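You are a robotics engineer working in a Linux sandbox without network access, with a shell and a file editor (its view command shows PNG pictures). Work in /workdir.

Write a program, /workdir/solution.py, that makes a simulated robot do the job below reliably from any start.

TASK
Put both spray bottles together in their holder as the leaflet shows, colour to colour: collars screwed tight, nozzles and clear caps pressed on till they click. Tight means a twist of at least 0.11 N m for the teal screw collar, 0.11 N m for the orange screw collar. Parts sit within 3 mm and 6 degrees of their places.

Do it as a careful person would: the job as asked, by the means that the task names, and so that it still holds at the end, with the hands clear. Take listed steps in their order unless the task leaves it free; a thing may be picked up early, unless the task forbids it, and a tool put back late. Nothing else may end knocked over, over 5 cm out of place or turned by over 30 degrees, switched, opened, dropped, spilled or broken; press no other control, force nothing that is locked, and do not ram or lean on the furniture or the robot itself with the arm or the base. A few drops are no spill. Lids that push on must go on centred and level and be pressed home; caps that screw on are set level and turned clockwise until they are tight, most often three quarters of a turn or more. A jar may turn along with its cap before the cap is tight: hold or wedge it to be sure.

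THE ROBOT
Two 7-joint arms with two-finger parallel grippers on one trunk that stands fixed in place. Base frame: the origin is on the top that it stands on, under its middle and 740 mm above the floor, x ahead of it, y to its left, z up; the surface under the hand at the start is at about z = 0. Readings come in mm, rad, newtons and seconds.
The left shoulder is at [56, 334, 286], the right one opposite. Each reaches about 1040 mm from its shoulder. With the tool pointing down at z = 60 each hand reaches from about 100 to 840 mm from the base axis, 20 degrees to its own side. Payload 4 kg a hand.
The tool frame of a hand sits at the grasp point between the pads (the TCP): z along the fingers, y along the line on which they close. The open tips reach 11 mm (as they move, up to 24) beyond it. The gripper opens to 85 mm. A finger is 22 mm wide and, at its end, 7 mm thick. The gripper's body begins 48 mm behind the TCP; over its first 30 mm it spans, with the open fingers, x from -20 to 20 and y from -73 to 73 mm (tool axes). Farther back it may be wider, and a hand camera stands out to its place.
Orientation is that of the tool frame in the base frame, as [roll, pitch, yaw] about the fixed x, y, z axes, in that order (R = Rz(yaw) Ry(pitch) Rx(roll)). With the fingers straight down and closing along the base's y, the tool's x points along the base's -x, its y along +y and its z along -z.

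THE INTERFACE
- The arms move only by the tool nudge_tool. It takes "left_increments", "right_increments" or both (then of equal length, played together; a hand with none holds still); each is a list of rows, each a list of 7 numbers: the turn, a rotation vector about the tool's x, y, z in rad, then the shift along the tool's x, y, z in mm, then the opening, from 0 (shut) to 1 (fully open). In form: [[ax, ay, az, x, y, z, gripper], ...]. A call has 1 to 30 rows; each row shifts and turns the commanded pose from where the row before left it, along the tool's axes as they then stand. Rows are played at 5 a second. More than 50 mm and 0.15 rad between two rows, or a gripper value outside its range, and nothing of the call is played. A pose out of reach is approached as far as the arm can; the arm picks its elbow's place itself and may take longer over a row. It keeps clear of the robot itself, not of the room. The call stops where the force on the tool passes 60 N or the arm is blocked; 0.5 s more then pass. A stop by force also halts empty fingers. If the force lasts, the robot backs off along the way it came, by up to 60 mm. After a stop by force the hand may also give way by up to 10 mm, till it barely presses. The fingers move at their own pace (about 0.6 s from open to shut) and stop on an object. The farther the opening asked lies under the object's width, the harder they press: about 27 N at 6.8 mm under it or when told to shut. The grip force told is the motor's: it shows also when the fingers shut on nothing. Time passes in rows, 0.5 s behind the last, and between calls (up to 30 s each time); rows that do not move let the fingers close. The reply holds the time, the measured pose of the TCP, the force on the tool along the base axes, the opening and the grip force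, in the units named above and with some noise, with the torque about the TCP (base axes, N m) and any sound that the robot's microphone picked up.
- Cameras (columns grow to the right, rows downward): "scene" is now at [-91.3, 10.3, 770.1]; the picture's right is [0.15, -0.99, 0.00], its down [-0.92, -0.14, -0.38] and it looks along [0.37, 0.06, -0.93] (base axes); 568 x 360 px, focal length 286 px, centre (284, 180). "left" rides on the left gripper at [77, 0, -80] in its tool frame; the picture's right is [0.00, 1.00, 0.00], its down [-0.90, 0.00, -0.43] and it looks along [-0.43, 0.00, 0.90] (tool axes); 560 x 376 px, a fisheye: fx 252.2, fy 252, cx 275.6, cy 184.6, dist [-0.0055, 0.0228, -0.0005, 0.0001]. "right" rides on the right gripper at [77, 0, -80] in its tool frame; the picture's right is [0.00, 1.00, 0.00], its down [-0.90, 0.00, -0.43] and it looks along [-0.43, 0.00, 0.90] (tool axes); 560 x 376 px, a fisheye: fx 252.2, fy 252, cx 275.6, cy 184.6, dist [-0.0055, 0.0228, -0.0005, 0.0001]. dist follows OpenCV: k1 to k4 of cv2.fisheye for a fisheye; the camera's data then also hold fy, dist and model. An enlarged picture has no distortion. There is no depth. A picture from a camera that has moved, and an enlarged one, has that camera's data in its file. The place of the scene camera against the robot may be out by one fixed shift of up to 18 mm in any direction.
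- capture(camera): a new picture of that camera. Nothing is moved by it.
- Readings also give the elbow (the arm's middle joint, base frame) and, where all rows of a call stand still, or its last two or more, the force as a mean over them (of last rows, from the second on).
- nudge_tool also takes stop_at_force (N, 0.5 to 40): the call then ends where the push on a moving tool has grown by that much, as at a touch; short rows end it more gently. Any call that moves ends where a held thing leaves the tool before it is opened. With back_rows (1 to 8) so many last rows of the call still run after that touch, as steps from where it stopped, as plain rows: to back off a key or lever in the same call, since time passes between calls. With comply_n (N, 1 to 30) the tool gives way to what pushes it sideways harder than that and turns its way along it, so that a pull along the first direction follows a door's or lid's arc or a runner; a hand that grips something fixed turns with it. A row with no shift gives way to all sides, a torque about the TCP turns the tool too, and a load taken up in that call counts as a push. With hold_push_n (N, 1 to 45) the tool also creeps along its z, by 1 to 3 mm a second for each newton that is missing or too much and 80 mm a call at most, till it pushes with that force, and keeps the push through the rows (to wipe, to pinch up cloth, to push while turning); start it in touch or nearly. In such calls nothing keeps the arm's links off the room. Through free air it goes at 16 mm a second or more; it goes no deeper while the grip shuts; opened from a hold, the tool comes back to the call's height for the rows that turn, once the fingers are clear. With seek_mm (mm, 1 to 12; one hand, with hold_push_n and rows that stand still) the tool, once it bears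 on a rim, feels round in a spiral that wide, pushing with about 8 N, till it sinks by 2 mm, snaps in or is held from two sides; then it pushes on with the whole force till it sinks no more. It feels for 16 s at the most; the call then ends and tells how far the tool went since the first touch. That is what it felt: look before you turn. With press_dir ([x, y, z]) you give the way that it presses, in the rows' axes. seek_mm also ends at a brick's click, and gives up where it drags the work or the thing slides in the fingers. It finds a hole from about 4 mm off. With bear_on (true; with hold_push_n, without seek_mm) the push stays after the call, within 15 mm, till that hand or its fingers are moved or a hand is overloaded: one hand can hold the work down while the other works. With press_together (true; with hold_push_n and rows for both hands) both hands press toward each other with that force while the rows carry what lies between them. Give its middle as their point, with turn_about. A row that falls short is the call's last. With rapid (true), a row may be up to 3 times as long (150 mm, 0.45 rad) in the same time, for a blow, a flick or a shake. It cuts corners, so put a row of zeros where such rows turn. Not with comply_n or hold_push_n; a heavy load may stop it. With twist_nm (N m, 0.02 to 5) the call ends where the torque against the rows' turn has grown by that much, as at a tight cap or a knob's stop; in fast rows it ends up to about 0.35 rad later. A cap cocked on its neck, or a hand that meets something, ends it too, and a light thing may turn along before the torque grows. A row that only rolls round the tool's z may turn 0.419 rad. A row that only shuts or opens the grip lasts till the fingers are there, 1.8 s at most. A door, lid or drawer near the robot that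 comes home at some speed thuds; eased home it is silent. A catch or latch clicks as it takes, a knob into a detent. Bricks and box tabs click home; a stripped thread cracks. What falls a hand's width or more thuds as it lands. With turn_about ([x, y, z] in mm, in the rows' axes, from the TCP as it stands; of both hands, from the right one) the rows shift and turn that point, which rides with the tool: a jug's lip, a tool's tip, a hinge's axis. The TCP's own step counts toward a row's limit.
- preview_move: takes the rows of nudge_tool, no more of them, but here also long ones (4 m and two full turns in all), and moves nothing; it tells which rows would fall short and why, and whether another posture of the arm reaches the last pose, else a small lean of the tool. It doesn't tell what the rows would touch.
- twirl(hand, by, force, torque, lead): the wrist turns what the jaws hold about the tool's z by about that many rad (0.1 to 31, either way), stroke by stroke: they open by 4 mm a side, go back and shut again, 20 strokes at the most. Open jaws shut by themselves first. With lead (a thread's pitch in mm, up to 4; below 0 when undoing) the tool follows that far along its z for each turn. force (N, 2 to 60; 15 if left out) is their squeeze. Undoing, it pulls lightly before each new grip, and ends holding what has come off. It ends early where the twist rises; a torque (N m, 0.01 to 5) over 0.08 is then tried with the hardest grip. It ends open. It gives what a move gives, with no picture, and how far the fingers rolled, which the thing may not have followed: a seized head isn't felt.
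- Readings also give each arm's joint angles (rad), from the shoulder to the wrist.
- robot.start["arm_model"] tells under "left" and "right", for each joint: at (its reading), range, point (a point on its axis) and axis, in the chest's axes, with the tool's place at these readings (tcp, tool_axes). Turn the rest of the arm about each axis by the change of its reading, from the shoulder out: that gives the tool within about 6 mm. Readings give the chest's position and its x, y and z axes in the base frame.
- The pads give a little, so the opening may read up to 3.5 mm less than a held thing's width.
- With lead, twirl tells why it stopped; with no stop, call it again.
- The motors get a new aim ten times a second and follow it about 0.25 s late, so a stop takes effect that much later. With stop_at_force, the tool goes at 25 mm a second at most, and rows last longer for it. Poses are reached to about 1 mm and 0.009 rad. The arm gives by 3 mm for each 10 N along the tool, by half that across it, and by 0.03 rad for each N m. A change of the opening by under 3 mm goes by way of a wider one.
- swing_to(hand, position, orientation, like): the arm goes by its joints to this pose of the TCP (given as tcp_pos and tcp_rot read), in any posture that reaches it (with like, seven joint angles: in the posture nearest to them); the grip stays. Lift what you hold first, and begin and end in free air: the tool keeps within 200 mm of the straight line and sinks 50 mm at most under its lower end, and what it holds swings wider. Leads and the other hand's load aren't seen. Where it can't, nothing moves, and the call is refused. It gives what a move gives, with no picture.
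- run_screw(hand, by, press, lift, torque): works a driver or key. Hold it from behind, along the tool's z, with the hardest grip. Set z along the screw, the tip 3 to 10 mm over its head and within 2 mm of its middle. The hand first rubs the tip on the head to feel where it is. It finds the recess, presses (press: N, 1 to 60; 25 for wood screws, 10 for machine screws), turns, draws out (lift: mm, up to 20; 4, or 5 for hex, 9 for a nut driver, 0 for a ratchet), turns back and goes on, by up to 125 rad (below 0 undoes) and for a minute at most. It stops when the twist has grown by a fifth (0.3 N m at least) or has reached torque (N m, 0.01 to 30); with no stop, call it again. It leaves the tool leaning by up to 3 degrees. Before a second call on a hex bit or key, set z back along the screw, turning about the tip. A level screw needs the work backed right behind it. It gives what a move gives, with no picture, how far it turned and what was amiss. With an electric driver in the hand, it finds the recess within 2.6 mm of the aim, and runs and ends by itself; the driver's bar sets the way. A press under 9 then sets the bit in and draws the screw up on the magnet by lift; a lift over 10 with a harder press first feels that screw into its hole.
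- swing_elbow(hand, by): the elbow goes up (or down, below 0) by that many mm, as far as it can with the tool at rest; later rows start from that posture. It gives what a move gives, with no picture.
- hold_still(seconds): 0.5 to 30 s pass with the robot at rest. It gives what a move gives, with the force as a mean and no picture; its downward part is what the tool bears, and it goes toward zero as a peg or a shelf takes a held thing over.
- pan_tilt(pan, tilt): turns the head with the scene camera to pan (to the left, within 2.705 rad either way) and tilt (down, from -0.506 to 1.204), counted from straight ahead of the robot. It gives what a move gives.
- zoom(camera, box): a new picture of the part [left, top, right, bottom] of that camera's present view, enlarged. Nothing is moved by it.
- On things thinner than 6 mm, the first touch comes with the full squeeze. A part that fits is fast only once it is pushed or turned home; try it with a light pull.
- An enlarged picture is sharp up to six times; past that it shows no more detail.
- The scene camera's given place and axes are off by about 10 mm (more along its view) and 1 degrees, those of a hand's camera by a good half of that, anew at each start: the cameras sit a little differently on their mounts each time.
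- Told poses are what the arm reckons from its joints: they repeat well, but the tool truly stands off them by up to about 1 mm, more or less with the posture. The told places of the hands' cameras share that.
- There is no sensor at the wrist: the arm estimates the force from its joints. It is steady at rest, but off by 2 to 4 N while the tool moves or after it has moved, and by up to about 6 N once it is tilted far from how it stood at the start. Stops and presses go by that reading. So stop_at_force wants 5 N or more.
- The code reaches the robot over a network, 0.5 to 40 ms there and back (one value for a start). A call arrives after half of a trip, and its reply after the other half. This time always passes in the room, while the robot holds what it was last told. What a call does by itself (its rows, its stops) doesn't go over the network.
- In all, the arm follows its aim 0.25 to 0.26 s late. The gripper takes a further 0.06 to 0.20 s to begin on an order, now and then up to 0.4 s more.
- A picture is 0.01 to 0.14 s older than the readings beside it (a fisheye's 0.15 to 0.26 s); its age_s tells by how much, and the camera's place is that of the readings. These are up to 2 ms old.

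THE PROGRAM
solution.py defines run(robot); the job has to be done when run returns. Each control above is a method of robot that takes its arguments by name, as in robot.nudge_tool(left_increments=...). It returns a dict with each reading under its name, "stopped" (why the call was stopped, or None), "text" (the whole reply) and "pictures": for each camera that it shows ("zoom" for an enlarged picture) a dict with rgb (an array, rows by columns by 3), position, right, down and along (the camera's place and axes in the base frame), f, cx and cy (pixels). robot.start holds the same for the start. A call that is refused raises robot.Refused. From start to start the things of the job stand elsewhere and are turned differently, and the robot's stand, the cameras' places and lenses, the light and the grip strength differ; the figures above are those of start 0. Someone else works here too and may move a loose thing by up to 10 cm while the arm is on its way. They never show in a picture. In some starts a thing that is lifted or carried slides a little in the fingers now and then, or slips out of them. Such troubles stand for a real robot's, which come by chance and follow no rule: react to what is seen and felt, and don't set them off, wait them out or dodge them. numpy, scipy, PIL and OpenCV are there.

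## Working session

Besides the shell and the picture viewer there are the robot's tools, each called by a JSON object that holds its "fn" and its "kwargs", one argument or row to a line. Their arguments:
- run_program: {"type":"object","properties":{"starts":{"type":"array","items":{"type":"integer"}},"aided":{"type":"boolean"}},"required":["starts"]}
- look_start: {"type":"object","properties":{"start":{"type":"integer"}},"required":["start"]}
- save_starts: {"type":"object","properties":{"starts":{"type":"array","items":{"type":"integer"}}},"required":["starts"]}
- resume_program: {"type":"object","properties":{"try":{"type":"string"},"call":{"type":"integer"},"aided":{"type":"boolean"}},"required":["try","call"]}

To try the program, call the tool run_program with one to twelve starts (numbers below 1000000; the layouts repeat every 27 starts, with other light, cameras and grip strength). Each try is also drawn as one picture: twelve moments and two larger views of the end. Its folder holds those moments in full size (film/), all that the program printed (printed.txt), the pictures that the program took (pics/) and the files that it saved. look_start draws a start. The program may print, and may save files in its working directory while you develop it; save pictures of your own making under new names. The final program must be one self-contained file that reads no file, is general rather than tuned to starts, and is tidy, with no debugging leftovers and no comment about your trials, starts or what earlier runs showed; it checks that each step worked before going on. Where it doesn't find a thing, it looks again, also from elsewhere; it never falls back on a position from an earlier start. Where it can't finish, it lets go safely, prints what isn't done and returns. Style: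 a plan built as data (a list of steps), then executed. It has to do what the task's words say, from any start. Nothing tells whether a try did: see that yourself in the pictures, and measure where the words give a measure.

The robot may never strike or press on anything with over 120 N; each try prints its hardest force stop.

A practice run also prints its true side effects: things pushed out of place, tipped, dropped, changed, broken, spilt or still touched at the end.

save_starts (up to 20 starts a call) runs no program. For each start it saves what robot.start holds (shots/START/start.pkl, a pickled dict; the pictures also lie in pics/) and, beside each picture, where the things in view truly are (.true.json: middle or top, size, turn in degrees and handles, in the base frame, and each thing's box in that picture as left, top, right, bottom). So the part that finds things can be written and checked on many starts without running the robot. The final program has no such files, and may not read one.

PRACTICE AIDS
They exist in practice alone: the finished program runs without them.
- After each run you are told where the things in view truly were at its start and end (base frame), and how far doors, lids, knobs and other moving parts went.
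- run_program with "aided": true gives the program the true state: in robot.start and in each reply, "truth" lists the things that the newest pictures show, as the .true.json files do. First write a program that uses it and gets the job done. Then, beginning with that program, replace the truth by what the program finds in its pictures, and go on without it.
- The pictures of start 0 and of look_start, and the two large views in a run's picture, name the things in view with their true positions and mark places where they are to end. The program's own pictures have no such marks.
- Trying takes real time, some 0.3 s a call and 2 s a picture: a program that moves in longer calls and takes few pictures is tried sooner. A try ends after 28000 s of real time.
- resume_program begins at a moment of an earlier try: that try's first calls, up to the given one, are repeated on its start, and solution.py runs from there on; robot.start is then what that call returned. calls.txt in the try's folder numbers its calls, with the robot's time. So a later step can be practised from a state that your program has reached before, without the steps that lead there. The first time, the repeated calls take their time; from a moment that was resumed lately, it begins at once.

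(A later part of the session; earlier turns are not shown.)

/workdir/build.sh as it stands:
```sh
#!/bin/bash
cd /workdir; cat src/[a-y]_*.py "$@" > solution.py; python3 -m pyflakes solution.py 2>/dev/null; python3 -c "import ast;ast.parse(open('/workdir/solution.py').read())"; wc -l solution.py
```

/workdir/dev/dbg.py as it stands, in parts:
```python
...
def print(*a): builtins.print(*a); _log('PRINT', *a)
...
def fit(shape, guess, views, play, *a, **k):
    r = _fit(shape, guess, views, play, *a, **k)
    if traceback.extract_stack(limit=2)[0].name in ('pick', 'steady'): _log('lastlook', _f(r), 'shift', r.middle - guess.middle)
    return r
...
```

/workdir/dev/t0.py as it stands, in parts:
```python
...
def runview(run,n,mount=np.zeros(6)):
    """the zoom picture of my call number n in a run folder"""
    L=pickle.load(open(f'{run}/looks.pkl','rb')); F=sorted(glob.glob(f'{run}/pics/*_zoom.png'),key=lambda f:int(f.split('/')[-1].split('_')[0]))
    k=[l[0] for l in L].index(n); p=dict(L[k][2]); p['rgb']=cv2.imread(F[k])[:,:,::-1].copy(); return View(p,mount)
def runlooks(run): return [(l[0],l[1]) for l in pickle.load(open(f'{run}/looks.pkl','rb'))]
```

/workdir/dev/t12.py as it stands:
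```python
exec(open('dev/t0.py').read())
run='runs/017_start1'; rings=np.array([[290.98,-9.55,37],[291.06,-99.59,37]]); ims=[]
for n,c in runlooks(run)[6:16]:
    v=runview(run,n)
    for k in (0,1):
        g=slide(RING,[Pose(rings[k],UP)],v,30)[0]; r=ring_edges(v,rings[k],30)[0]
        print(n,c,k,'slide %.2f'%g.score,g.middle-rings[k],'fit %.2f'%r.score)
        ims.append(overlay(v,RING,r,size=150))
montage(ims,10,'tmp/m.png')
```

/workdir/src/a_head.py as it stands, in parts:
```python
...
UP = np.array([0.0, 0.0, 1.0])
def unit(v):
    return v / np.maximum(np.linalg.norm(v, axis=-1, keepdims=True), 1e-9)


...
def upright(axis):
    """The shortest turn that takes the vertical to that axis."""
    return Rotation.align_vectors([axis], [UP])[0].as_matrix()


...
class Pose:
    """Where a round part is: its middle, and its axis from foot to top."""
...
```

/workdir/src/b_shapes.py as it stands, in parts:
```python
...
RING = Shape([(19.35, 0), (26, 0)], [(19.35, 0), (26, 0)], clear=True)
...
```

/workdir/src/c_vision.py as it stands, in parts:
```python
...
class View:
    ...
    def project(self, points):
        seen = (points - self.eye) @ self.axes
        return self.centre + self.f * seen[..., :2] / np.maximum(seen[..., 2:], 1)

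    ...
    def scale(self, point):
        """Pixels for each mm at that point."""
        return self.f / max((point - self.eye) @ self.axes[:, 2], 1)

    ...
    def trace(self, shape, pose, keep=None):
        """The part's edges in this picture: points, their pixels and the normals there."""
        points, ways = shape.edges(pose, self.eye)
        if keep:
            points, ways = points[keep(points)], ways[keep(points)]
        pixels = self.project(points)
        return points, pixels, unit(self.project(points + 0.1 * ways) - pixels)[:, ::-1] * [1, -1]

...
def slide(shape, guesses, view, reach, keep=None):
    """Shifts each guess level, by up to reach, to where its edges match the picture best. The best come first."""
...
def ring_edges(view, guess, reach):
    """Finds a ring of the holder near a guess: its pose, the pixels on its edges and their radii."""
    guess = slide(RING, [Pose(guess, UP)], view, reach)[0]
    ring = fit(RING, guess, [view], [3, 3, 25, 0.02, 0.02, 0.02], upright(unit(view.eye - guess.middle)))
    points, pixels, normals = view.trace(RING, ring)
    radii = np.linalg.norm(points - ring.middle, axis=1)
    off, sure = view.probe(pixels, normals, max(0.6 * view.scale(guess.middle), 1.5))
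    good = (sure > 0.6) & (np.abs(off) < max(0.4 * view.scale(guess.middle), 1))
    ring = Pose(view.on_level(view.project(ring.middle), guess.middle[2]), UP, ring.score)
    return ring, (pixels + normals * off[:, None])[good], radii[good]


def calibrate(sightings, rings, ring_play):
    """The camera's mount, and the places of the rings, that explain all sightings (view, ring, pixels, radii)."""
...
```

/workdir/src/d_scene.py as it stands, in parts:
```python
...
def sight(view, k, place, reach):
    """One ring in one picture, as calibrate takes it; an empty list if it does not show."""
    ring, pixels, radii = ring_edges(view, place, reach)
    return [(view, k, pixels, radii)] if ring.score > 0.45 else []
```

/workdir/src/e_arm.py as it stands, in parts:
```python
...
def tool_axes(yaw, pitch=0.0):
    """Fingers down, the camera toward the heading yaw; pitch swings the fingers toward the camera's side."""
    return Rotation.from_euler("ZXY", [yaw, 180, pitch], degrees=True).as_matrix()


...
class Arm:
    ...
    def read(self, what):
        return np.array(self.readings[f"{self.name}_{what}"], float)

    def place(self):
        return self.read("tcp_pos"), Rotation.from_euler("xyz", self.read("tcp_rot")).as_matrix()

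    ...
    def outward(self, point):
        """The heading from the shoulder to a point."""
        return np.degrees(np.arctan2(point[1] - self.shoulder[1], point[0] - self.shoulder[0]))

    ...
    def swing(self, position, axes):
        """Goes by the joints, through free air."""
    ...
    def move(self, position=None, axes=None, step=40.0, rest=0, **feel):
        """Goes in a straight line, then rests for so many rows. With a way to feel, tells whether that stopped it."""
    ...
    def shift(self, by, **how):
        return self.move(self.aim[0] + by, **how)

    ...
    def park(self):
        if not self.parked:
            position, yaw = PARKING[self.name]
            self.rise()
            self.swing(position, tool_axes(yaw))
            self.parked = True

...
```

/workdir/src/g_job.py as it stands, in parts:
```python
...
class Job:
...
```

View /workdir/tmp/m.png

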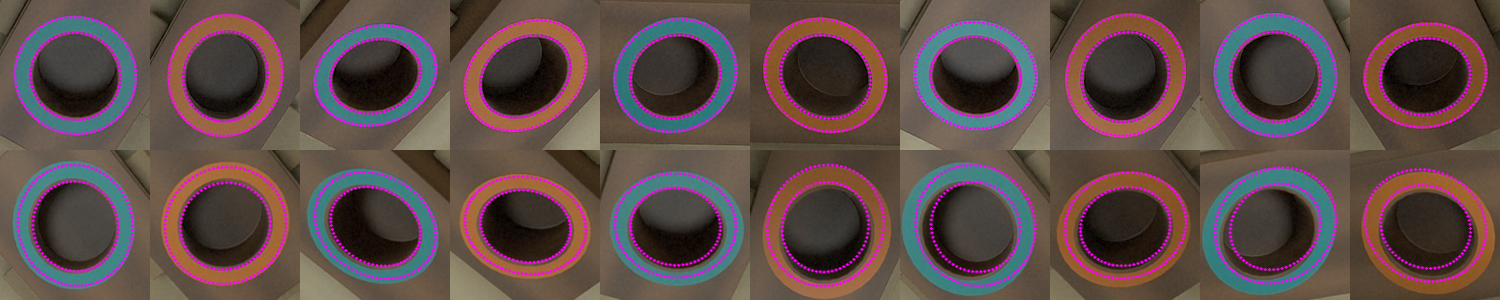

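```bash
cd /workdir; python3 - <<'E'
s=open('src/c_vision.py').read()
old=s[s.index("    guess = slide(RING, [Pose(guess, UP)], view, reach)[0]"):s.index("    points, pixels, normals = view.trace(RING, ring)")]
new='''    nearer = [Pose(guess + (view.eye - guess) * share, UP) for share in (0, -0.09, -0.045, 0.045, 0.09)]
    ring = max((fit(RING, pose, [view], [3, 3, 25, 0.02, 0.02, 0.02], upright(unit(view.eye - pose.middle)))
                for pose in slide(RING, nearer, view, reach)[:3]), key=lambda pose: pose.score)
'''
s=s.replace(old,new).replace("max(0.6 * view.scale(guess.middle), 1.5)","max(0.6 * view.scale(guess), 1.5)").replace("max(0.4 * view.scale(guess.middle), 1))","max(0.4 * view.scale(guess), 1))").replace("view.project(ring.middle), guess.middle[2])","view.project(ring.middle), guess[2])")
open('src/c_vision.py','w').write(s)
E
sed -i 's/^montage.*//' dev/t12.py; cat >> dev/t12.py <<'E'
for h in ('left','right'):
    S=[s for n,c in runlooks(run)[6:16] if c==h for k in (0,1) for s in sight(runview(run,n),k,rings[k],30)]
    print(len(S),calibrate(S,rings,50))
E
OMP_NUM_THREADS=1 python3 dev/t12.py | tail -14; ./build.sh dev/dbg.py
```

```text
30 right 0 slide 0.70 [3.5  1.87 0.  ] fit 0.92
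30 right 1 slide 0.67 [ 4.   -3.41  0.  ] fit 0.87
33 right 0 slide 0.71 [-8.56 -0.41  0.  ] fit 0.90
33 right 1 slide 0.70 [-6.87 -6.84  0.  ] fit 0.78
36 right 0 slide 0.63 [-4.63  1.54  0.  ] fit 0.79
36 right 1 slide 0.58 [-3.68 -8.    0.  ] fit 0.91
39 right 0 slide 0.62 [ 4.76 -0.64  0.  ] fit 0.92
39 right 1 slide 0.61 [ 4.23 -7.42  0.  ] fit 0.87
42 right 0 slide 0.63 [-0.68 11.68  0.  ] fit 0.92
42 right 1 slide 0.59 [-1.59 -0.93  0.  ] fit 0.85
10 (array([-3.71, -2.35,  5.34,  0.  , -0.  , -0.01]), array([[290.98,  -9.55,  37.  ],
       [291.07, -99.59,  37.  ]]), np.float64(0.17125498371969872))
10 (array([-4.55, -4.46, 21.  , -0.01,  0.  ,  0.01]), array([[290.32,  -9.92,  37.  ],
       [290.37, -99.87,  37.  ]]), np.float64(0.07488132265255781))
1402 solution.py
```

```bash
cd /workdir; sed -i 's/for share in (0, -0.09, -0.045, 0.045, 0.09)\]/for share in np.linspace(-0.135, 0.135, 7)]/' src/c_vision.py; ./build.sh dev/dbg.py
```

```text
1402 solution.py
```

{"fn": "run_program", "kwargs": {
  "starts": [1],
  "aided": true
}}

```text
start 1: the program ran to its end; ended at 1065 s after 656 calls; force stops 0; side effects: none; picture: runs/018_start1/film.png
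truly, at the start (base frame, mm): teal spray bottle middle [449.0, -336.0, 58.0], turned -27.0 degrees; pump with dip tube middle [365.0, -305.0, 68.0], turned -90.0 degrees; orange spray bottle middle [335.0, -184.0, 58.0], turned 92.0 degrees; pump with dip tube middle [365.0, 195.0, 68.0], turned -90.0 degrees; teal screw collar middle [403.0, 4.0, 20.0], turned 177.0 degrees; black spray nozzle middle [301.0, -227.0, 16.0], turned 59.0 degrees; clear dust cap middle [227.0, -56.0, 24.0], turned -25.0 degrees; orange screw collar middle [397.0, -80.0, 20.0], turned -46.0 degrees; black spray nozzle middle [226.0, 253.0, 16.0], turned 50.0 degrees; clear dust cap middle [380.0, 291.0, 24.0], turned -134.0 degrees; spray bottle leaflet middle [656.0, 5.0, 133.0], turned -85.0 degrees; spray project board middle [365.0, -55.0, 51.0], turned -90.0 degrees; bottle holder middle [290.0, -55.0, 23.0], turned -90.0 degrees; orange sock middle [579.0, 412.0, 4.0], its own corners (two of the hem, then the upper outer ends) [[438.0, 449.0, 5.0], [571.0, 347.0, 5.0], [731.0, 419.0, 6.0], [704.0, 470.0, 7.0]], the middle of its top edge [550.0, 417.0, 1.0], 100% lying open
truly, at the end (base frame, mm): teal spray bottle middle [291.0, -10.0, 64.0], turned 80.0 degrees; pump with dip tube middle [276.0, 57.0, 32.0], turned -11.0 degrees; orange spray bottle middle [290.0, -100.0, 64.0], turned 157.0 degrees; pump with dip tube middle [292.0, -10.0, 80.0], turned -65.0 degrees; teal screw collar middle [291.0, -10.0, 112.0], turned 10.0 degrees; black spray nozzle middle [301.0, -227.0, 16.0], turned 59.0 degrees; clear dust cap middle [291.0, -10.0, 133.0], turned -30.0 degrees; orange screw collar middle [397.0, -80.0, 20.0], turned -46.0 degrees; black spray nozzle middle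 [292.0, -10.0, 135.0], turned 64.0 degrees; clear dust cap middle [380.0, 291.0, 24.0], turned -134.0 degrees; teal tea towel middle [307.0, 457.0, 9.0], its own corners [[204.0, 579.0, 1.0], [216.0, 335.0, 1.0], [396.0, 332.0, 2.0], [406.0, 577.0, 1.0]], 53% lying open
put a pump into the orange bottle: the pump does not go home
put a pump into the orange bottle: there is no room to grip the pump
put a pump into the orange bottle: there is no room to grip the pump
put a pump into the orange bottle: there is no room to grip the pump
put a pump into the orange bottle: no pump is to be found
Not done: put a pump into the orange bottle; set the orange collar on the orange bottle; screw the orange collar tight; press a nozzle onto the orange bottle; press a cap onto the orange bottle
```

```bash
cd /workdir; cut -c1-270 runs/018_start1/log.txt | sed -n 1,112p
```

```text
   0.0 #0 === STEP find the holder and the parts real 0
  38.7 #25 tune  [[-3.32 -2.66  5.42 -0.   -0.   -0.  ] [[290.93  -9.52  37.  ] [290.96 -99.53  37.  ]]]
  64.8 #42 tune  [[-4.08 -4.42 20.97 -0.01 -0.    0.01] [[290.17  -9.98  37.  ] [290.42 -99.95  37.  ]]]
  64.8 #42 get_ready  [pump Pose([364.59 195.24  68.  ] t0.0 h0 s0.00) m1.00 pump Pose([ 365.99 -304.76   68.  ] t0.0 h0 s0.00) m1.00 cap Pose([226.67 -56.08  24.02] t1.1 h139 s0.53) m0.37 nozzle Pose([225.47 253.08  15.44] t1.4 h-166 s0.79) m0.69 teal bottle Pose([ 451
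  64.8 #42 === STEP stand the teal bottle in the teal ring real 91
  92.1 #50 inspect teal bottle Pose([ 451.01 -337.14   57.83] t0.6 h163 s0.70) m0.45 -> teal bottle Pose([ 449.43 -336.04   58.  ] t0.0 h-64 s0.75) m1.00 T([449.0, -336.0, 58.0] t0) T([335.0, -184.0, 58.0] t0)
  92.1 #50 choose_grasp  Grasp(right [ 449.43 -336.04   88.  ] x[ 1.  0. -0.] z[-0.  0. -1.] o51 c8)
  97.8 #54 lastlook Pose([ 449.54 -336.24   58.  ] t0.0 h-53 s0.71) shift [ 0.1  -0.19 -0.  ]
 104.7 #60    right [ 449.9 -335.9   87.6] F [-0.1, -1.2, -1.2] w 51.1 g 0.0 {'stop_at_force': 8} 
 106.3 #61    right [ 449.7 -335.9   88. ] F [-0.5, -0.8, -0.4] w 33.9 g 30.2  
 115.1 #68 look_at_stack  right teal Top37.0 Pose([290.17  -9.76  36.95] t0.0 h-179 s0.92) T([291.0, -10.0, 229.0] t0) T([335.0, -184.0, 58.0] t0) T([365.0, -305.0, 68.0] t0) T([365.0, 195.0, 68.0] t0) T([403.0, 4.0, 20.0] t0) T([397.0, -80.0, 20.0] t0) T([301.0, -227.0
 115.1 #69 look_at_load Pose([-0.31  0.   29.6 ] t179.9 h180 s0.71) -> Pose([-0.47  0.23 29.65] t179.3 h36 s0.63) world Pose([290.78 -10.17 229.15] t0.4 h66 s0.63)T([291.0, -10.0, 229.0] t0) T([335.0, -184.0, 58.0] t0)
 124.4 #77    right [289.2  -8.7  94.1] F [-0.1, -1.4, 4.6] w 33.9 g 30.7 {'stop_at_force': 7} 
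 124.4 #77 insert  True
 125.8 #78    right [289.1  -8.8  94.2] F [-0.2, -0.3, 0.4] w 45.6 g 0.1  
 135.7 #86 look_at_stack  right teal Top64.0 Pose([289.71  -9.62  63.67] t0.4 h163 s0.73) T([289.0, -9.0, 64.0] t0) T([335.0, -184.0, 58.0] t0) T([365.0, -305.0, 68.0] t0) T([365.0, 195.0, 68.0] t0) T([403.0, 4.0, 20.0] t0) T([397.0, -80.0, 20.0] t0) T([301.0, -227.0, 1
 135.7 #86 === STEP stand the orange bottle in the orange ring real 174
 146.1 #93 inspect orange bottle Pose([ 335.6  -184.61   57.94] t0.5 h-151 s0.57) m0.37 -> orange bottle Pose([ 335.44 -184.05   58.  ] t0.0 h-43 s0.76) m1.00 T([289.0, -9.0, 64.0] t0) T([335.0, -184.0, 58.0] t0)
 146.1 #93 choose_grasp  Grasp(right [ 335.44 -184.05   88.  ] x[ 0.87  0.5  -0.  ] z[-0.  0. -1.] o51 c6)
 151.5 #97 lastlook Pose([ 335.63 -183.89   58.  ] t0.0 h-25 s0.69) shift [ 0.19  0.16 -0.  ]
 158.4 #103    right [ 335.3 -183.1   88.1] F [-0.8, 0.3, 0.0] w 51.1 g 0.1 {'stop_at_force': 8} 
 160.1 #104    right [ 335.2 -183.1   88.1] F [-0.9, 0.0, 0.6] w 33.9 g 30.5  
 168.9 #111 look_at_stack  right orange Top37.0 Pose([290.4  -99.67  36.92] t0.1 h-58 s0.88) T([289.0, -9.0, 64.0] t0) T([291.0, -101.0, 229.0] t0) T([365.0, -305.0, 68.0] t0) T([365.0, 195.0, 68.0] t0) T([403.0, 4.0, 20.0] t0) T([397.0, -80.0, 20.0] t0) T([301.0, -227.
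 168.9 #112 look_at_load Pose([-0.11  0.   30.11] t180.0 h0 s0.69) -> Pose([-0.34  0.36 30.52] t179.8 h-0 s0.66) world Pose([ 290.9  -100.81  228.88] t0.2 h107 s0.66)T([289.0, -9.0, 64.0] t0) T([291.0, -101.0, 229.0] t0)
 178.4 #120    right [289.  -99.4  94. ] F [-0.6, -0.8, 2.5] w 33.9 g 30.8 {'stop_at_force': 7} ["stopped in row 11 (right hand): the force on the tool changed by as much as was asked; the commanded pose now lies on the row's line, as far along as the tool got"]
 178.4 #120 insert  True
 179.9 #121    right [290.2 -99.3  94.1] F [-0.7, -0.8, 1.8] w 46.0 g 0.0  
 189.5 #129 look_at_stack  right orange Top64.0 Pose([ 290.41 -100.     63.95] t0.2 h141 s0.71) T([289.0, -9.0, 64.0] t0) T([290.0, -100.0, 64.0] t0) T([365.0, -305.0, 68.0] t0) T([365.0, 195.0, 68.0] t0) T([403.0, 4.0, 20.0] t0) T([397.0, -80.0, 20.0] t0) T([301.0, -22
 189.5 #129 === STEP put a pump into the teal bottle real 244
 204.2 #137 inspect pump Pose([364.59 195.24  68.  ] t0.0 h0 s0.00) m1.00 -> pump Pose([365.85 195.03  67.69] t0.2 h10 s0.64) m1.00 T([365.0, -305.0, 68.0] t0) T([365.0, 195.0, 68.0] t0)
 204.2 #137 choose_grasp  Grasp(left [366.03 195.07 128.69] x[ 0.87 -0.5  -0.  ] z[-0. -0. -1.] o29 c7)
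 209.2 #141 lastlook Pose([365.53 194.69  67.69] t0.2 h10 s0.65) shift [-0.32 -0.34 -0.  ]
 215.3 #147    left [365.6 194.7 128.6] F [-0.2, 1.3, 1.0] w 29.2 g 0.0 {'stop_at_force': 8} 
 216.7 #148    left [365.6 194.8 128.5] F [-0.5, 1.1, 1.0] w 12.1 g 24.4  
 226.2 #156 look_at_stack  left teal Top64.0 Pose([290.27  -9.2   63.88] t0.1 h180 s0.83) T([289.0, -9.0, 64.0] t0) T([290.0, -100.0, 64.0] t0) T([365.0, -305.0, 68.0] t0) T([289.0, -10.0, 236.0] t0) T([403.0, 4.0, 20.0] t0) T([397.0, -80.0, 20.0] t0) T([301.0, -227.0, 
 226.2 #157 look_at_load Pose([-0.18  0.   60.91] t179.8 h0 s0.65) -> Pose([-0.17  0.04 60.98] t179.8 h121 s0.49) world Pose([289.85 -10.17 235.22] t0.3 h-154 s0.49)T([365.0, -305.0, 68.0] t0) T([289.0, -10.0, 236.0] t0)
 236.7 #165    left [290.6  -8.6 140.2] F [-0.9, 0.6, 4.0] w 12.1 g 23.5 {'stop_at_force': 7} 
 236.7 #165 insert  True
 238.1 #166    left [290.4  -8.7 140.1] F [-1.0, 0.9, 2.0] w 23.8 g 0.1  
 247.4 #174 look_at_stack  left teal Top124.0 Pose([290.01  -8.97 123.56] t0.3 h-2 s0.62) T([289.0, -9.0, 64.0] t0) T([290.0, -100.0, 64.0] t0) T([365.0, -305.0, 68.0] t0) T([290.0, -9.0, 80.0] t0) T([403.0, 4.0, 20.0] t0) T([397.0, -80.0, 20.0] t0) T([301.0, -227.0, 16
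 247.4 #174 === STEP put a pump into the orange bottle real 322
 260.0 #182 inspect pump Pose([ 365.99 -304.76   68.  ] t0.0 h0 s0.00) m1.00 -> pump Pose([ 365.49 -304.98   67.86] t0.1 h-17 s0.75) m1.00 T([365.0, -305.0, 68.0] t0) T([290.0, -9.0, 80.0] t0)
 260.0 #182 choose_grasp  Grasp(right [ 365.55 -305.    128.86] x[ 1.  0. -0.] z[-0.  0. -1.] o29 c6)
 265.0 #186 lastlook Pose([ 365.96 -304.99   67.86] t0.1 h-17 s0.71) shift [ 0.47 -0.01 -0.  ]
 270.9 #192    right [ 364.8 -304.9  128.4] F [-0.5, -1.0, -0.2] w 28.9 g 0.1 {'stop_at_force': 8} 
 272.0 #193    right [ 365.7 -304.7  129.3] F [-0.2, -0.9, 1.7] w 12.1 g 21.6  
 282.0 #201 look_at_stack  right orange Top64.0 Pose([290.29 -99.89  64.1 ] t0.1 h101 s0.77) T([289.0, -9.0, 64.0] t0) T([290.0, -100.0, 64.0] t0) T([291.0, -101.0, 234.0] t0) T([290.0, -9.0, 80.0] t0) T([403.0, 4.0, 20.0] t0) T([397.0, -80.0, 20.0] t0) T([301.0, -227.0
 282.0 #202 look_at_load Pose([ 1.28  0.   60.54] t179.9 h180 s0.71) -> Pose([ 1.25 -0.01 59.14] t179.3 h21 s0.45) world Pose([290.9  -99.14 236.06] t0.7 h90 s0.45)T([291.0, -101.0, 234.0] t0) T([290.0, -9.0, 80.0] t0)
 288.9 #205    right [ 290.9 -102.2  141.4] F [-0.9, 0.1, 3.1] w 12.1 g 22.4 {'stop_at_force': 7} ["stopped in row 19 (right hand): the force on the tool changed by as much as was asked; the commanded pose now lies on the row's line, as far along as the tool got"]
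 288.9 #205 insert  False
 302.3 #213 look_at_stack  right orange Top64.0 Pose([ 290.34 -100.89   64.07] t0.2 h-80 s0.75) T([289.0, -9.0, 64.0] t0) T([290.0, -101.0, 64.0] t1) T([291.0, -100.0, 233.0] t1) T([290.0, -9.0, 80.0] t0) T([403.0, 4.0, 20.0] t0) T([397.0, -80.0, 20.0] t0) T([301.0, -22
 302.3 #214 look_at_load Pose([ 1.25 -0.01 59.14] t179.3 h21 s0.45) -> Pose([ 1.22 -0.09 59.01] t178.9 h20 s0.47) world Pose([290.42 -97.74 235.42] t0.5 h4 s0.47)T([291.0, -100.0, 233.0] t1) T([290.0, -9.0, 80.0] t0)
 313.1 #222    right [ 291.2 -102.5  141.5] F [-0.9, -0.9, 1.5] w 12.1 g 21.6 {'stop_at_force': 7} ["stopped in row 19 (right hand): the force on the tool changed by as much as was asked; the commanded pose now lies on the row's line, as far along as the tool got"]
 313.1 #222 insert  False
 327.2 #230 look_at_stack  right orange Top64.0 Pose([ 290.53 -100.28   64.15] t0.1 h103 s0.76) T([289.0, -9.0, 64.0] t0) T([290.0, -100.0, 64.0] t0) T([290.0, -100.0, 232.0] t1) T([290.0, -9.0, 80.0] t0) T([403.0, 4.0, 20.0] t0) T([397.0, -80.0, 20.0] t0) T([301.0, -22
 327.2 #231 look_at_load Pose([ 1.22 -0.09 59.01] t178.9 h20 s0.47) -> Pose([ 1.19 -0.16 58.59] t179.0 h26 s0.44) world Pose([290.19 -97.29 234.95] t0.4 h-38 s0.44)T([290.0, -100.0, 232.0] t1) T([290.0, -9.0, 80.0] t0)
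 338.0 #239    right [ 291.5 -102.3  141.4] F [-1.8, 0.5, 0.8] w 12.1 g 22.4 {'stop_at_force': 7} ["stopped in row 19 (right hand): the force on the tool changed by as much as was asked; the commanded pose now lies on the row's line, as far along as the tool got"]
 338.0 #239 insert  False
 340.3 #240 PRINT put a pump into the orange bottle: the pump does not go home
 342.2 #243 look_at_load Pose([ 1.19 -0.16 58.59] t179.0 h26 s0.44) -> Pose([ 1.19 -0.34 58.79] t178.9 h33 s0.43) world Pose([ 290.5  -101.13  234.52] t0.5 h30 s0.43)T([290.0, -103.0, 232.0] t1) T([290.0, -9.0, 80.0] t0)
 342.2 #243 choose_grasp  Grasp(right [279.82 115.   125.  ] x[0.5  0.87 0.  ] z[ 0. -0. -1.] o29 c10)
 342.2 #243 choose_resting_place  [[279.14 112.86 122.78] [ 0.01  0.02 -1.  ] Pose([279.82 115.    64.  ] t0.0 h0 s0.00)]
 349.4 #246    right [279.3 113.4 125. ] F [-1.0, -1.1, 1.5] w 12.1 g 21.9 {'stop_at_force': 6} ["stopped in row 7 (right hand): the force on the tool changed by as much as was asked; the commanded pose now lies on the row's line, as far along as the tool got"]
 350.4 #247    right [279.3 113.4 124.9] F [-0.8, -1.1, 0.8] w 25.0 g 0.0  
 369.4 #257 inspect pump Pose([279.82 115.    64.  ] t0.0 h0 s0.00) m2.00 -> pump Pose([271.39  53.51  18.  ] t90.0 h-98 s0.36) m1.00 T([273.0, 54.0, 32.0] t66) T([290.0, -9.0, 80.0] t0)
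 369.4 #257 choose_grasp  None
 369.4 #257 PRINT put a pump into the orange bottle: there is no room to grip the pump
 375.4 #260 inspect pump Pose([271.39  53.51  18.  ] t90.0 h-98 s0.36) m1.00 -> None T([273.0, 54.0, 32.0] t66) T([290.0, -9.0, 80.0] t0)
 385.7 #269 survey  [nozzle Pose([327.95 348.38   7.44] t90.4 h92 s0.53) m0.27 nozzle Pose([155.82 244.41   6.62] t178.2 h102 s0.42) m0.21 nozzle Pose([113.8  195.97   7.45] t89.1 h-50 s0.42) m0.21 cap Pose([226.58 -56.09  24.03] t1.1 h115 s0.51) m0.37 nozzle Pose([225.
 406.3 #272 inspect pump Pose([409.59 195.37  10.  ] t0.0 h0 s0.00) m1.00 -> None T([273.0, 54.0, 32.0] t66) T([290.0, -9.0, 80.0] t0)
 418.0 #276 inspect pump Pose([ 410.99 -304.63   10.  ] t0.0 h0 s0.00) m1.00 -> None T([273.0, 54.0, 32.0] t66) T([290.0, -9.0, 80.0] t0)
 425.6 #279 inspect pump Pose([410.07  25.37  10.  ] t0.0 h0 s0.00) m1.00 -> None T([273.0, 54.0, 32.0] t66) T([290.0, -9.0, 80.0] t0)
 432.2 #282 inspect pump Pose([ 410.52 -134.63   10.  ] t0.0 h0 s0.00) m1.00 -> None T([273.0, 54.0, 32.0] t66) T([290.0, -9.0, 80.0] t0)
 442.3 #286 inspect pump Pose([409.09 375.37  10.  ] t0.0 h0 s0.00) m1.00 -> None T([273.0, 54.0, 32.0] t66) T([290.0, -9.0, 80.0] t0)
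 453.8 #290 inspect pump Pose([ 411.5  -484.63   10.  ] t0.0 h0 s0.00) m1.00 -> None T([273.0, 54.0, 32.0] t66) T([290.0, -9.0, 80.0] t0)
 464.5 #294 inspect pump Pose([219.59 194.83  10.  ] t0.0 h0 s0.00) m1.00 -> None T([273.0, 54.0, 32.0] t66) T([290.0, -9.0, 80.0] t0)
 477.3 #298 inspect pump Pose([ 221.   -305.16   10.  ] t0.0 h0 s0.00) m1.00 -> None T([273.0, 54.0, 32.0] t66) T([290.0, -9.0, 80.0] t0)
 487.6 #305 inspect pump Pose([220.07  24.83  10.  ] t0.0 h0 s0.00) m1.00 -> pump Pose([276.39  49.62  19.49] t82.1 h-90 s0.38) m1.00 T([273.0, 54.0, 32.0] t66) T([290.0, -9.0, 80.0] t0)
 487.6 #305 choose_grasp  None
 487.6 #305 PRINT put a pump into the orange bottle: there is no room to grip the pump
 493.1 #308 inspect pump Pose([276.39  49.62  19.49] t82.1 h-90 s0.38) m1.00 -> None T([273.0, 54.0, 32.0] t66) T([290.0, -9.0, 80.0] t0)
 500.4 #317 survey  [nozzle Pose([327.95 348.38   7.44] t90.4 h92 s0.53) m0.27 nozzle Pose([155.82 244.41   6.62] t178.2 h102 s0.42) m0.21 nozzle Pose([113.8  195.97   7.45] t89.1 h-50 s0.42) m0.21 nozzle Pose([200.13 235.17   7.52] t89.1 h-19 s0.41) m0.21 teal collar P
 519.6 #320 inspect pump Pose([409.59 195.37  10.  ] t0.0 h0 s0.00) m1.00 -> None T([273.0, 54.0, 32.0] t66) T([290.0, -9.0, 80.0] t0)
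 530.4 #324 inspect pump Pose([ 410.99 -304.63   10.  ] t0.0 h0 s0.00) m1.00 -> None T([273.0, 54.0, 32.0] t66) T([290.0, -9.0, 80.0] t0)
 537.6 #327 inspect pump Pose([410.07  25.37  10.  ] t0.0 h0 s0.00) m1.00 -> None T([273.0, 54.0, 32.0] t66) T([290.0, -9.0, 80.0] t0)
 543.8 #330 inspect pump Pose([ 410.52 -134.63   10.  ] t0.0 h0 s0.00) m1.00 -> None T([273.0, 54.0, 32.0] t66) T([290.0, -9.0, 80.0] t0)
 553.5 #334 inspect pump Pose([409.09 375.37  10.  ] t0.0 h0 s0.00) m1.00 -> None T([273.0, 54.0, 32.0] t66) T([290.0, -9.0, 80.0] t0)
 565.3 #338 inspect pump Pose([ 411.5  -484.63   10.  ] t0.0 h0 s0.00) m1.00 -> None T([273.0, 54.0, 32.0] t66) T([290.0, -9.0, 80.0] t0)
 575.9 #342 inspect pump Pose([219.59 194.83  10.  ] t0.0 h0 s0.00) m1.00 -> None T([273.0, 54.0, 32.0] t66) T([290.0, -9.0, 80.0] t0)
 588.9 #346 inspect pump Pose([ 221.   -305.16   10.  ] t0.0 h0 s0.00) m1.00 -> None T([273.0, 54.0, 32.0] t66) T([290.0, -9.0, 80.0] t0)
 599.1 #353 inspect pump Pose([220.07  24.83  10.  ] t0.0 h0 s0.00) m1.00 -> pump Pose([276.21  49.4   19.72] t82.9 h-90 s0.37) m1.00 T([273.0, 54.0, 32.0] t66) T([290.0, -9.0, 80.0] t0)
 599.1 #353 choose_grasp  None
 599.1 #353 PRINT put a pump into the orange bottle: there is no room to grip the pump
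 604.6 #356 inspect pump Pose([276.21  49.4   19.72] t82.9 h-90 s0.37) m1.00 -> None T([273.0, 54.0, 32.0] t66) T([290.0, -9.0, 80.0] t0)
 611.6 #365 survey  [nozzle Pose([327.95 348.38   7.44] t90.4 h92 s0.53) m0.27 nozzle Pose([155.82 244.41   6.62] t178.2 h102 s0.42) m0.21 nozzle Pose([113.8  195.97   7.45] t89.1 h-50 s0.42) m0.21 nozzle Pose([200.13 235.17   7.52] t89.1 h-19 s0.41) m0.21 teal collar P
 630.9 #368 inspect pump Pose([409.59 195.37  10.  ] t0.0 h0 s0.00) m1.00 -> None T([273.0, 54.0, 32.0] t66) T([290.0, -9.0, 80.0] t0)
 641.6 #372 inspect pump Pose([ 410.99 -304.63   10.  ] t0.0 h0 s0.00) m1.00 -> None T([273.0, 54.0, 32.0] t66) T([290.0, -9.0, 80.0] t0)
 648.5 #375 inspect pump Pose([410.07  25.37  10.  ] t0.0 h0 s0.00) m1.00 -> None T([273.0, 54.0, 32.0] t66) T([290.0, -9.0, 80.0] t0)
 654.9 #378 inspect pump Pose([ 410.52 -134.63   10.  ] t0.0 h0 s0.00) m1.00 -> None T([273.0, 54.0, 32.0] t66) T([290.0, -9.0, 80.0] t0)
 664.7 #382 inspect pump Pose([409.09 375.37  10.  ] t0.0 h0 s0.00) m1.00 -> None T([273.0, 54.0, 32.0] t66) T([290.0, -9.0, 80.0] t0)
 676.2 #386 inspect pump Pose([ 411.5  -484.63   10.  ] t0.0 h0 s0.00) m1.00 -> None T([273.0, 54.0, 32.0] t66) T([290.0, -9.0, 80.0] t0)
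 686.7 #390 inspect pump Pose([219.59 194.83  10.  ] t0.0 h0 s0.00) m1.00 -> None T([273.0, 54.0, 32.0] t66) T([290.0, -9.0, 80.0] t0)
 699.6 #394 inspect pump Pose([ 221.   -305.16   10.  ] t0.0 h0 s0.00) m1.00 -> None T([273.0, 54.0, 32.0] t66) T([290.0, -9.0, 80.0] t0)
 710.2 #401 inspect pump Pose([220.07  24.83  10.  ] t0.0 h0 s0.00) m1.00 -> None T([273.0, 54.0, 32.0] t66) T([290.0, -9.0, 80.0] t0)
 715.2 #404 inspect pump Pose([ 220.52 -135.16   10.  ] t0.0 h0 s0.00) m1.00 -> None T([273.0, 54.0, 32.0] t66) T([290.0, -9.0, 80.0] t0)
 724.0 #408 inspect pump Pose([219.09 374.83  10.  ] t0.0 h0 s0.00) m1.00 -> None T([273.0, 54.0, 32.0] t66) T([290.0, -9.0, 80.0] t0)
 735.5 #412 inspect pump Pose([ 221.5  -485.16   10.  ] t0.0 h0 s0.00) m1.00 -> None T([273.0, 54.0, 32.0] t66) T([290.0, -9.0, 80.0] t0)
 735.5 #412 PRINT put a pump into the orange bottle: no pump is to be found
 735.5 #412 === STEP set the teal collar on the teal bottle real 1021
 748.0 #419 inspect teal collar Pose([403.16   4.    20.14] t1.9 h127 s0.47) m0.32 -> teal collar Pose([403.38   4.34  20.  ] t0.0 h121 s0.75) m1.00 T([403.0, 4.0, 20.0] t0) T([397.0, -80.0, 20.0] t0)
 748.0 #419 choose_grasp  Grasp(right [403.38   4.34  35.27] x[ 0.71  0.71 -0.  ] z[ 0. -0. -1.] o45 c10)
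 754.2 #423 lastlook Pose([403.84   4.29  20.  ] t0.0 h106 s0.71) shift [ 0.46 -0.05  0.  ]
```

```bash
cd /workdir; cat > lg.sh <<'E'
#!/bin/bash
# compact log: lg.sh RUN from to
sed -E 's/ ?T\(\[[^)]*\)//g; s/Pose//g; s/ +/ /g; s/\[ /[/g; s/ \]/]/g; s/the force on the tool changed by as much as was asked.*/FORCE/; s/stop_at_force/saf/' /workdir/runs/$1/log.txt | sed -n "${2:-1},${3:-9999}p" | cut -c1-${4:-190}
E
chmod +x lg.sh; ./lg.sh 018_start1 113
cat > dev/e9.py <<'E'

def run(robot):
    L=open('log.txt','w'); np.set_printoptions(precision=2,suppress=True,linewidth=200)
    job=Job(robot); job.arms[0].park(); a=job.arms[1]; P=np.array([290,-100,200.]); R=tool_axes(a.outward(P)+50)
    a.swing(P,R); rng=np.random.default_rng(0)
    def err(): return a.place()[0]-a.aim[0]
    def watch(txt,n=4):
        e=[err()]
        for i in range(n): a.move(rest=0); e.append(err())
        print(txt,'t',a.readings['time_s'],*e,file=L,flush=True)
    watch('swing',6)
    a.move(P-[0,0,50]); watch('down50',6)
    for d in ([.5,0,0],[.5,0,0],[-.5,0,0],[0,.5,0],[0,-.5,0],[0,-.3,0],[1,1,0],[-2,0,0]):
        a.shift(np.array(d,float)); watch(str(d),3)
    for i in range(8): a.shift(-UP*3,step=3.1); watch('down3',1)
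    a.move(P-[0,0,30]); watch('up',3)
    a.shift(-UP*30,step=5,stop_at_force=8); watch('saf30/5',4)
    a.move(P-[0,0,30]); watch('up',3)
    a.shift(-UP*30,step=2,stop_at_force=8); watch('saf30/2',4)
    a.move(P-[0,0,30]); watch('up',3)
    a.shift(-UP*30,step=2); watch('30/2',4)
E
./build.sh dev/e9.py
```

```text
 760.3 #429 right [404. 4.1 34.9] F [-0.4, -1.4, 0.1] w 45.2 g 0.0 {'saf': 8} 
 761.9 #430 right [403.9 3.9 35.7] F [-0.2, -2.2, 0.3] w 27.3 g 30.3 
 770.6 #437 look_at_stack right teal Top124.0 ([289.99 -8.85 123.52] t0.1 h107 s0.77)
 770.6 #438 look_at_load ([0.07 0. 14.9] t179.8 h-180 s0.71) -> ([-0.07 0.38 14.85] t179.2 h4 s0.62) world ([290.72 -10.3 191.25] t0.6 h120 s0.62)
 779.5 #446 right [289.4 -8.4 134.7] F [-0.6, -1.8, 2.5] w 27.3 g 30.4 {'saf': 7} 
 779.5 #446 insert True
 780.6 #447 right [289.1 -8.5 133.9] F [0.4, -1.5, 0.1] w 39.4 g 0.2 
 790.3 #455 look_at_stack right teal Top120.0 ([289.32 -8.9 119.66] t0.8 h32 s0.72)
 790.3 #455 === STEP screw the teal collar tight real 1107
 802.3 #460 lastlook ([289.71 -9.76 63.96] t0.0 h157 s0.31) shift [-0.45 0.22 -0.04]
 805.3 #461 left [296.7 -2.9 71.2] F [0.7, 0.8, 1.0] w 54.2 g 0.0 {'saf': 10} 
 811.9 #468 left [297.3 -3.2 71.6] F [-0.1, 1.4, 1.0] w 33.5 g 30.2 
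 819.3 #474 look_at_stack right teal Top120.0 ([290.45 -10.06 119.57] t1.1 h-90 s0.71)
 832.2 #482 stroke [-0.07 -0.17 -0.3 -0.25]
 844.4 #492 right [290.2 -10. 129.6] F [-0.7, -0.3, 0.9] w 27.7 g 30.0 
 850.4 #496 stroke [-0.16 -0.16 -0.16 0.]
 851.5 #497 right [290.4 -10.2 128.2] F [0.5, -1.7, 0.8] w 36.3 g 0.0 
 859.7 #502 right [290.6 -10.3 130.] F [-1.8, -2.3, -0.3] w 27.3 g 30.4 
 865.7 #506 stroke [-0.03 -0.24 -0.2 -0.07]
 867.2 #507 right [290.1 -10.3 128.6] F [-0.6, -1.8, -0.7] w 37.1 g 0.1 
 879.1 #517 right [290.6 -9.9 131.3] F [-0.2, -3.1, 1.1] w 27.7 g 26.4 
 885.7 #521 stroke [-0.22 -0.21 -0.18 -0.12]
 886.6 #522 right [290. -9.7 129.7] F [-0.8, -1.3, 0.3] w 36.7 g 0.2 
 898.3 #532 right [290.7 -10.5 131.7] F [-0.2, -2.4, 0.5] w 28.1 g 25.6 
 904.9 #536 stroke [0. 0.06 -0.04 -0.24]
 906.6 #537 right [290.1 -9.9 130.8] F [0.5, -1.7, -0.7] w 36.3 g 0.1 
 908.8 #539 left [297.6 -3.3 71.7] F [1.5, 0.4, -0.5] w 54.2 g 0.0 
 924.2 #548 look_at_stack left teal Top112.5 ([291.29 -10.21 112.12] t1.0 h-122 s0.64)
 924.2 #548 === STEP press a nozzle onto the teal bottle real 1446
 934.8 #555 inspect nozzle ([226.59 253.56 15.2] t0.6 h-143 s0.81) m0.77 -> nozzle ([226.97 253.39 15.5] t0.0 h126 s0.87) m1.00
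 934.8 #555 choose_grasp Grasp(left [231.26 252.24 36.81] x[0.91 -0.24 -0.34] z[-0.33 0.09 -0.94] o32 c73)
 940.8 #559 lastlook ([226.48 252.63 15.5] t0.0 h164 s0.87) shift [-0.49 -0.76 -0.]
 944.1 #562 left [231.3 251.2 37.7] F [-0.8, -0.1, 1.3] w 31.6 g 0.1 {'saf': 8} 
 945.2 #563 left [231.3 251.3 37.6] F [-0.8, -0.1, 0.7] w 14.8 g 25.5 
 947.7 #566 look_at_load ([2.89 0. 22.58] t159.9 h-180 s0.87) -> ([2.66 0.05 22.85] t159.4 h180 s0.75) world ([226.04 252.35 186.22] t0.5 h174 s0.75)
 947.7 #566 choose_grasp Grasp(left [420.1 15.4 35.5] x[0.71 -0.71 0.] z[-0. -0. -1.] o32 c10)
 947.7 #566 choose_resting_place [[424.43 11.68 37.85] [-0.27 0.24 -0.93] ([420.1 15.4 15.5] t0.0 h0 s0.00)]
 954.7 #569 left [424.1 11.6 37.5] F [0.1, 0.3, -0.3] w 14.8 g 25.2 {'saf': 6} 
 955.8 #570 left [424.1 11.6 37.4] F [0.0, 0.6, -0.4] w 26.5 g 0.0 
 966.7 #579 inspect nozzle ([420.1 15.4 15.5] t0.0 h0 s0.00) m2.00 -> nozzle ([420.54 16.13 15.5] t0.0 h-90 s0.84) m1.00
 966.7 #579 choose_grasp Grasp(left [420.54 16.13 35.5] x[0.71 -0.71 -0.] z[0. 0. -1.] o32 c10)
 972.8 #583 lastlook ([420.31 15.72 15.5] t0.0 h178 s0.87) shift [-0.23 -0.41 -0.]
 976.0 #586 left [420.5 15.3 34.4] F [-0.4, 0.6, 0.7] w 32.0 g 0.1 {'saf': 8} 
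 977.2 #587 left [420.5 15.3 34.5] F [-0.3, 0.5, 1.1] w 14.4 g 21.4 
 985.7 #594 look_at_stack left teal Top124.0 ([292.58 -10.39 123.63] t0.1 h-19 s0.74)
 985.7 #595 look_at_load ([-0.43 0. 18.9] t180.0 h180 s0.87) -> ([-0.52 0.14 19.05] t179.4 h167 s0.77) world ([289.86 -10.03 186.85] t0.9 h178 s0.77)
 994.5 #603 left [293.3 -10.1 152.3] F [-0.6, 1.8, 3.4] w 14.4 g 21.4 {'saf': 14} ['heard: snap', "stopped in row 9 (left hand): FORCE
 994.5 #603 insert True
 995.6 #604 left [293.6 -10. 152.] F [-0.4, 1.2, 1.4] w 26.5 g 0.0 
1005.2 #612 look_at_stack left teal Top134.5 ([292.51 -10.49 134.66] t0.9 h-22 s0.73)
1005.2 #612 === STEP press a cap onto the teal bottle real 1564
1014.6 #619 inspect cap ([227.32 -56.28 24.31] t0.2 h149 s0.48) m0.29 -> cap ([227.93 -55.55 24.] t0.0 h132 s0.56) m1.00
1014.6 #619 choose_grasp Grasp(left [227.93 -55.55 44.] x[1. 0. 0.] z[0. -0. -1.] o42 c11)
1021.0 #623 lastlook ([227.37 -56.54 24.] t0.0 h-179 s0.69) shift [-0.56 -1. 0.]
1027.0 #629 left [227.9 -56.1 43.8] F [-0.7, 0.0, 0.7] w 41.7 g 0.1 {'saf': 8} 
1028.2 #630 left [227.9 -56.1 43.8] F [-0.7, 0.5, 1.1] w 25.0 g 25.7 
1040.3 #637 look_at_stack left teal Top112.5 ([291.62 -10.23 112.83] t0.2 h-35 s0.49)
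1040.3 #638 look_at_load ([-0.49 0. 19.8] t179.9 h-180 s0.69) -> ([-0.46 0.11 19.27] t179.8 h97 s0.74) world ([290.07 -9.95 195.73] t0.3 h-129 s0.74)
1050.4 #646 left [292.6 -10. 152.2] F [-0.3, -0.1, 1.9] w 25.0 g 25.1 {'saf': 14} ['heard: snap', "stopped in row 17 (left hand): FORCE
1050.4 #646 insert True
1051.4 #647 left [292.5 -10. 152.1] F [-0.6, -0.3, 0.9] w 36.7 g 0.1 
1060.9 #655 look_at_stack left teal Top132.5 ([291.92 -10.44 132.82] t0.7 h-19 s0.60)
1060.9 #655 === STEP clear the hands real 1644
1065.0 #656 PRINT Not done: put a pump into the orange bottle; set the orange collar on the orange bottle; screw the orange collar tight; press a nozzle onto the orange bottle; press a cap o
1065.0 #656 END real 1648
1357 solution.py
```

{"fn": "run_program", "kwargs": {
  "starts": [1],
  "aided": true
}}

```text
start 1: the program ran to its end; ended at 91 s after 90 calls; force stops 0; side effects: none; picture: runs/019_start1/film.png
truly, at the start (base frame, mm): teal spray bottle middle [449.0, -336.0, 58.0], turned -27.0 degrees; pump with dip tube middle [365.0, -305.0, 68.0], turned -90.0 degrees; orange spray bottle middle [335.0, -184.0, 58.0], turned 92.0 degrees; pump with dip tube middle [365.0, 195.0, 68.0], turned -90.0 degrees; teal screw collar middle [403.0, 4.0, 20.0], turned 177.0 degrees; black spray nozzle middle [301.0, -227.0, 16.0], turned 59.0 degrees; clear dust cap middle [227.0, -56.0, 24.0], turned -25.0 degrees; orange screw collar middle [397.0, -80.0, 20.0], turned -46.0 degrees; black spray nozzle middle [226.0, 253.0, 16.0], turned 50.0 degrees; clear dust cap middle [380.0, 291.0, 24.0], turned -134.0 degrees; spray bottle leaflet middle [656.0, 5.0, 133.0], turned -85.0 degrees; spray project board middle [365.0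, -55.0, 51.0], turned -90.0 degrees; bottle holder middle [290.0, -55.0, 23.0], turned -90.0 degrees; orange sock middle [579.0, 412.0, 4.0], its own corners (two of the hem, then the upper outer ends) [[438.0, 449.0, 5.0], [571.0, 347.0, 5.0], [731.0, 419.0, 6.0], [704.0, 470.0, 7.0]], the middle of its top edge [550.0, 417.0, 1.0], 100% lying open
truly, at the end (base frame, mm): teal spray bottle middle [449.0, -336.0, 58.0], turned -27.0 degrees; pump with dip tube middle [365.0, -305.0, 68.0], turned -90.0 degrees; orange spray bottle middle [335.0, -184.0, 58.0], turned 92.0 degrees; pump with dip tube middle [365.0, 195.0, 68.0], turned -90.0 degrees; teal screw collar middle [403.0, 4.0, 20.0], turned 177.0 degrees; black spray nozzle middle [301.0, -227.0, 16.0], turned 59.0 degrees; clear dust cap middle [227.0, -56.0, 24.0], turned -25.0 degrees; orange screw collar middle [397.0, -80.0, 20.0], turned -46.0 degrees; black spray nozzle middle [226.0, 253.0, 16.0], turned 50.0 degrees; clear dust cap middle [380.0, 291.0, 24.0], turned -134.0 degrees; bottle holder middle [290.0, -55.0, 23.0], turned -90.0 degrees; spray project board middle [365.0, -55.0, 51.0], turned -90.0 degrees; spray bottle leaflet middle [656.0, 5.0, 133.0], turned -85.0 degrees; teal tea towel middle [307.0, 457.0, 9.0], its own corners [[204.0, 579.0, 1.0], [216.0, 335.0, 1.0], [396.0, 332.0, 2.0], [406.0, 577.0, 1.0]], 53% lying open
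```

```bash
cd /workdir; cat runs/019_start1/log.txt | sed -E 's/ +/ /g; s/\[ /[/g'
```

```text
swing t 22.7 [0. 0. 0.1] [0.1 0.1 0.2] [0.1 0. 0.1] [0.1 0. 0.1] [0.1 0. 0.1] [0.1 0. 0.1] [0.1 0. 0.1]
down50 t 28.1 [0.4 0.2 -0.5] [-0.1 0.2 0.3] [0. 0.3 0.3] [0. 0.2 0.3] [0. 0.2 0.3] [0. 0.2 0.3] [0. 0.2 0.3]
[0.5, 0, 0] t 31.0 [0.5 0.3 0.1] [0.3 0.3 0. ] [0.4 0.3 0.1] [0.4 0.3 0.1]
[0.5, 0, 0] t 33.9 [-0.1 0.3 0.1] [-0.1 0.3 0.1] [-0.1 0.3 0.1] [-0.1 0.3 0.1]
[-0.5, 0, 0] t 36.9 [0.4 0.3 0.1] [0.4 0.3 0.1] [0.4 0.3 0.1] [0.4 0.3 0.1]
[0, 0.5, 0] t 39.8 [0.4 -0.2 0.1] [0.4 -0.2 0.1] [0.4 -0.2 0.1] [0.4 -0.2 0.1]
[0, -0.5, 0] t 42.7 [0.4 0.3 0.1] [0.4 0.3 0.1] [0.4 0.3 0.1] [0.4 0.3 0.1]
[0, -0.3, 0] t 45.7 [0.4 0.6 0.1] [0.4 0.6 0.1] [0.4 0.6 0.1] [0.4 0.6 0.1]
[1, 1, 0] t 48.6 [0.2 -0.4 0.3] [0.1 -0.4 0.2] [0.2 -0.4 0.3] [0.1 -0.4 0.2]
[-2, 0, 0] t 51.5 [0.2 -0.3 0. ] [0.3 -0.4 0. ] [0.3 -0.4 0. ] [0.3 -0.4 0. ]
down3 t 53.0 [0.1 -0.4 0. ] [0.2 -0.3 0.2]
down3 t 54.5 [0.3 -0.4 0. ] [0.2 -0.4 0.1]
down3 t 55.9 [0.5 -0.3 -0.4] [0.6 -0.3 -0.2]
down3 t 57.4 [-0.4 0. 0.2] [-0.3 0. 0.3]
down3 t 58.9 [0. 0.3 -0.2] [0. 0.4 0.1]
down3 t 60.3 [0. -0.7 -0.6] [0.1 0.2 0. ]
down3 t 61.8 [0. 0. 0.1] [0. 0. 0.1]
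down3 t 63.3 [0. 0. 0.2] [-0.1 -0.1 0.2]
up t 66.4 [0.1 -0.5 0.1] [-0.1 -0.3 0.2] [-0.1 -0.3 0.1] [-0.1 -0.3 0.2]
saf30/5 t 71.3 [0.1 -0.4 0. ] [0.2 -0.3 0.2] [0.2 -0.3 0.2] [0.2 -0.3 0.2] [0.2 -0.3 0.2]
up t 74.2 [0.2 0.2 0.6] [0.3 0.2 0.4] [0.2 0.2 0.3] [0.2 0.2 0.4]
saf30/2 t 80.9 [0.1 0.1 -0.7] [0.1 0.1 -0.7] [0.2 0.1 -0.7] [0.2 0.1 -0.7] [0.2 0.1 -0.7]
up t 83.8 [0.1 -0.2 -0.2] [0.2 -0.3 -0.4] [0.1 -0.3 -0.5] [0.1 -0.3 -0.4]
30/2 t 90.5 [0.1 0.1 -0.7] [0. 0.1 -0.7] [0.1 0.2 -0.7] [0.1 0.1 -0.7] [0.1 0.2 -0.7]
```

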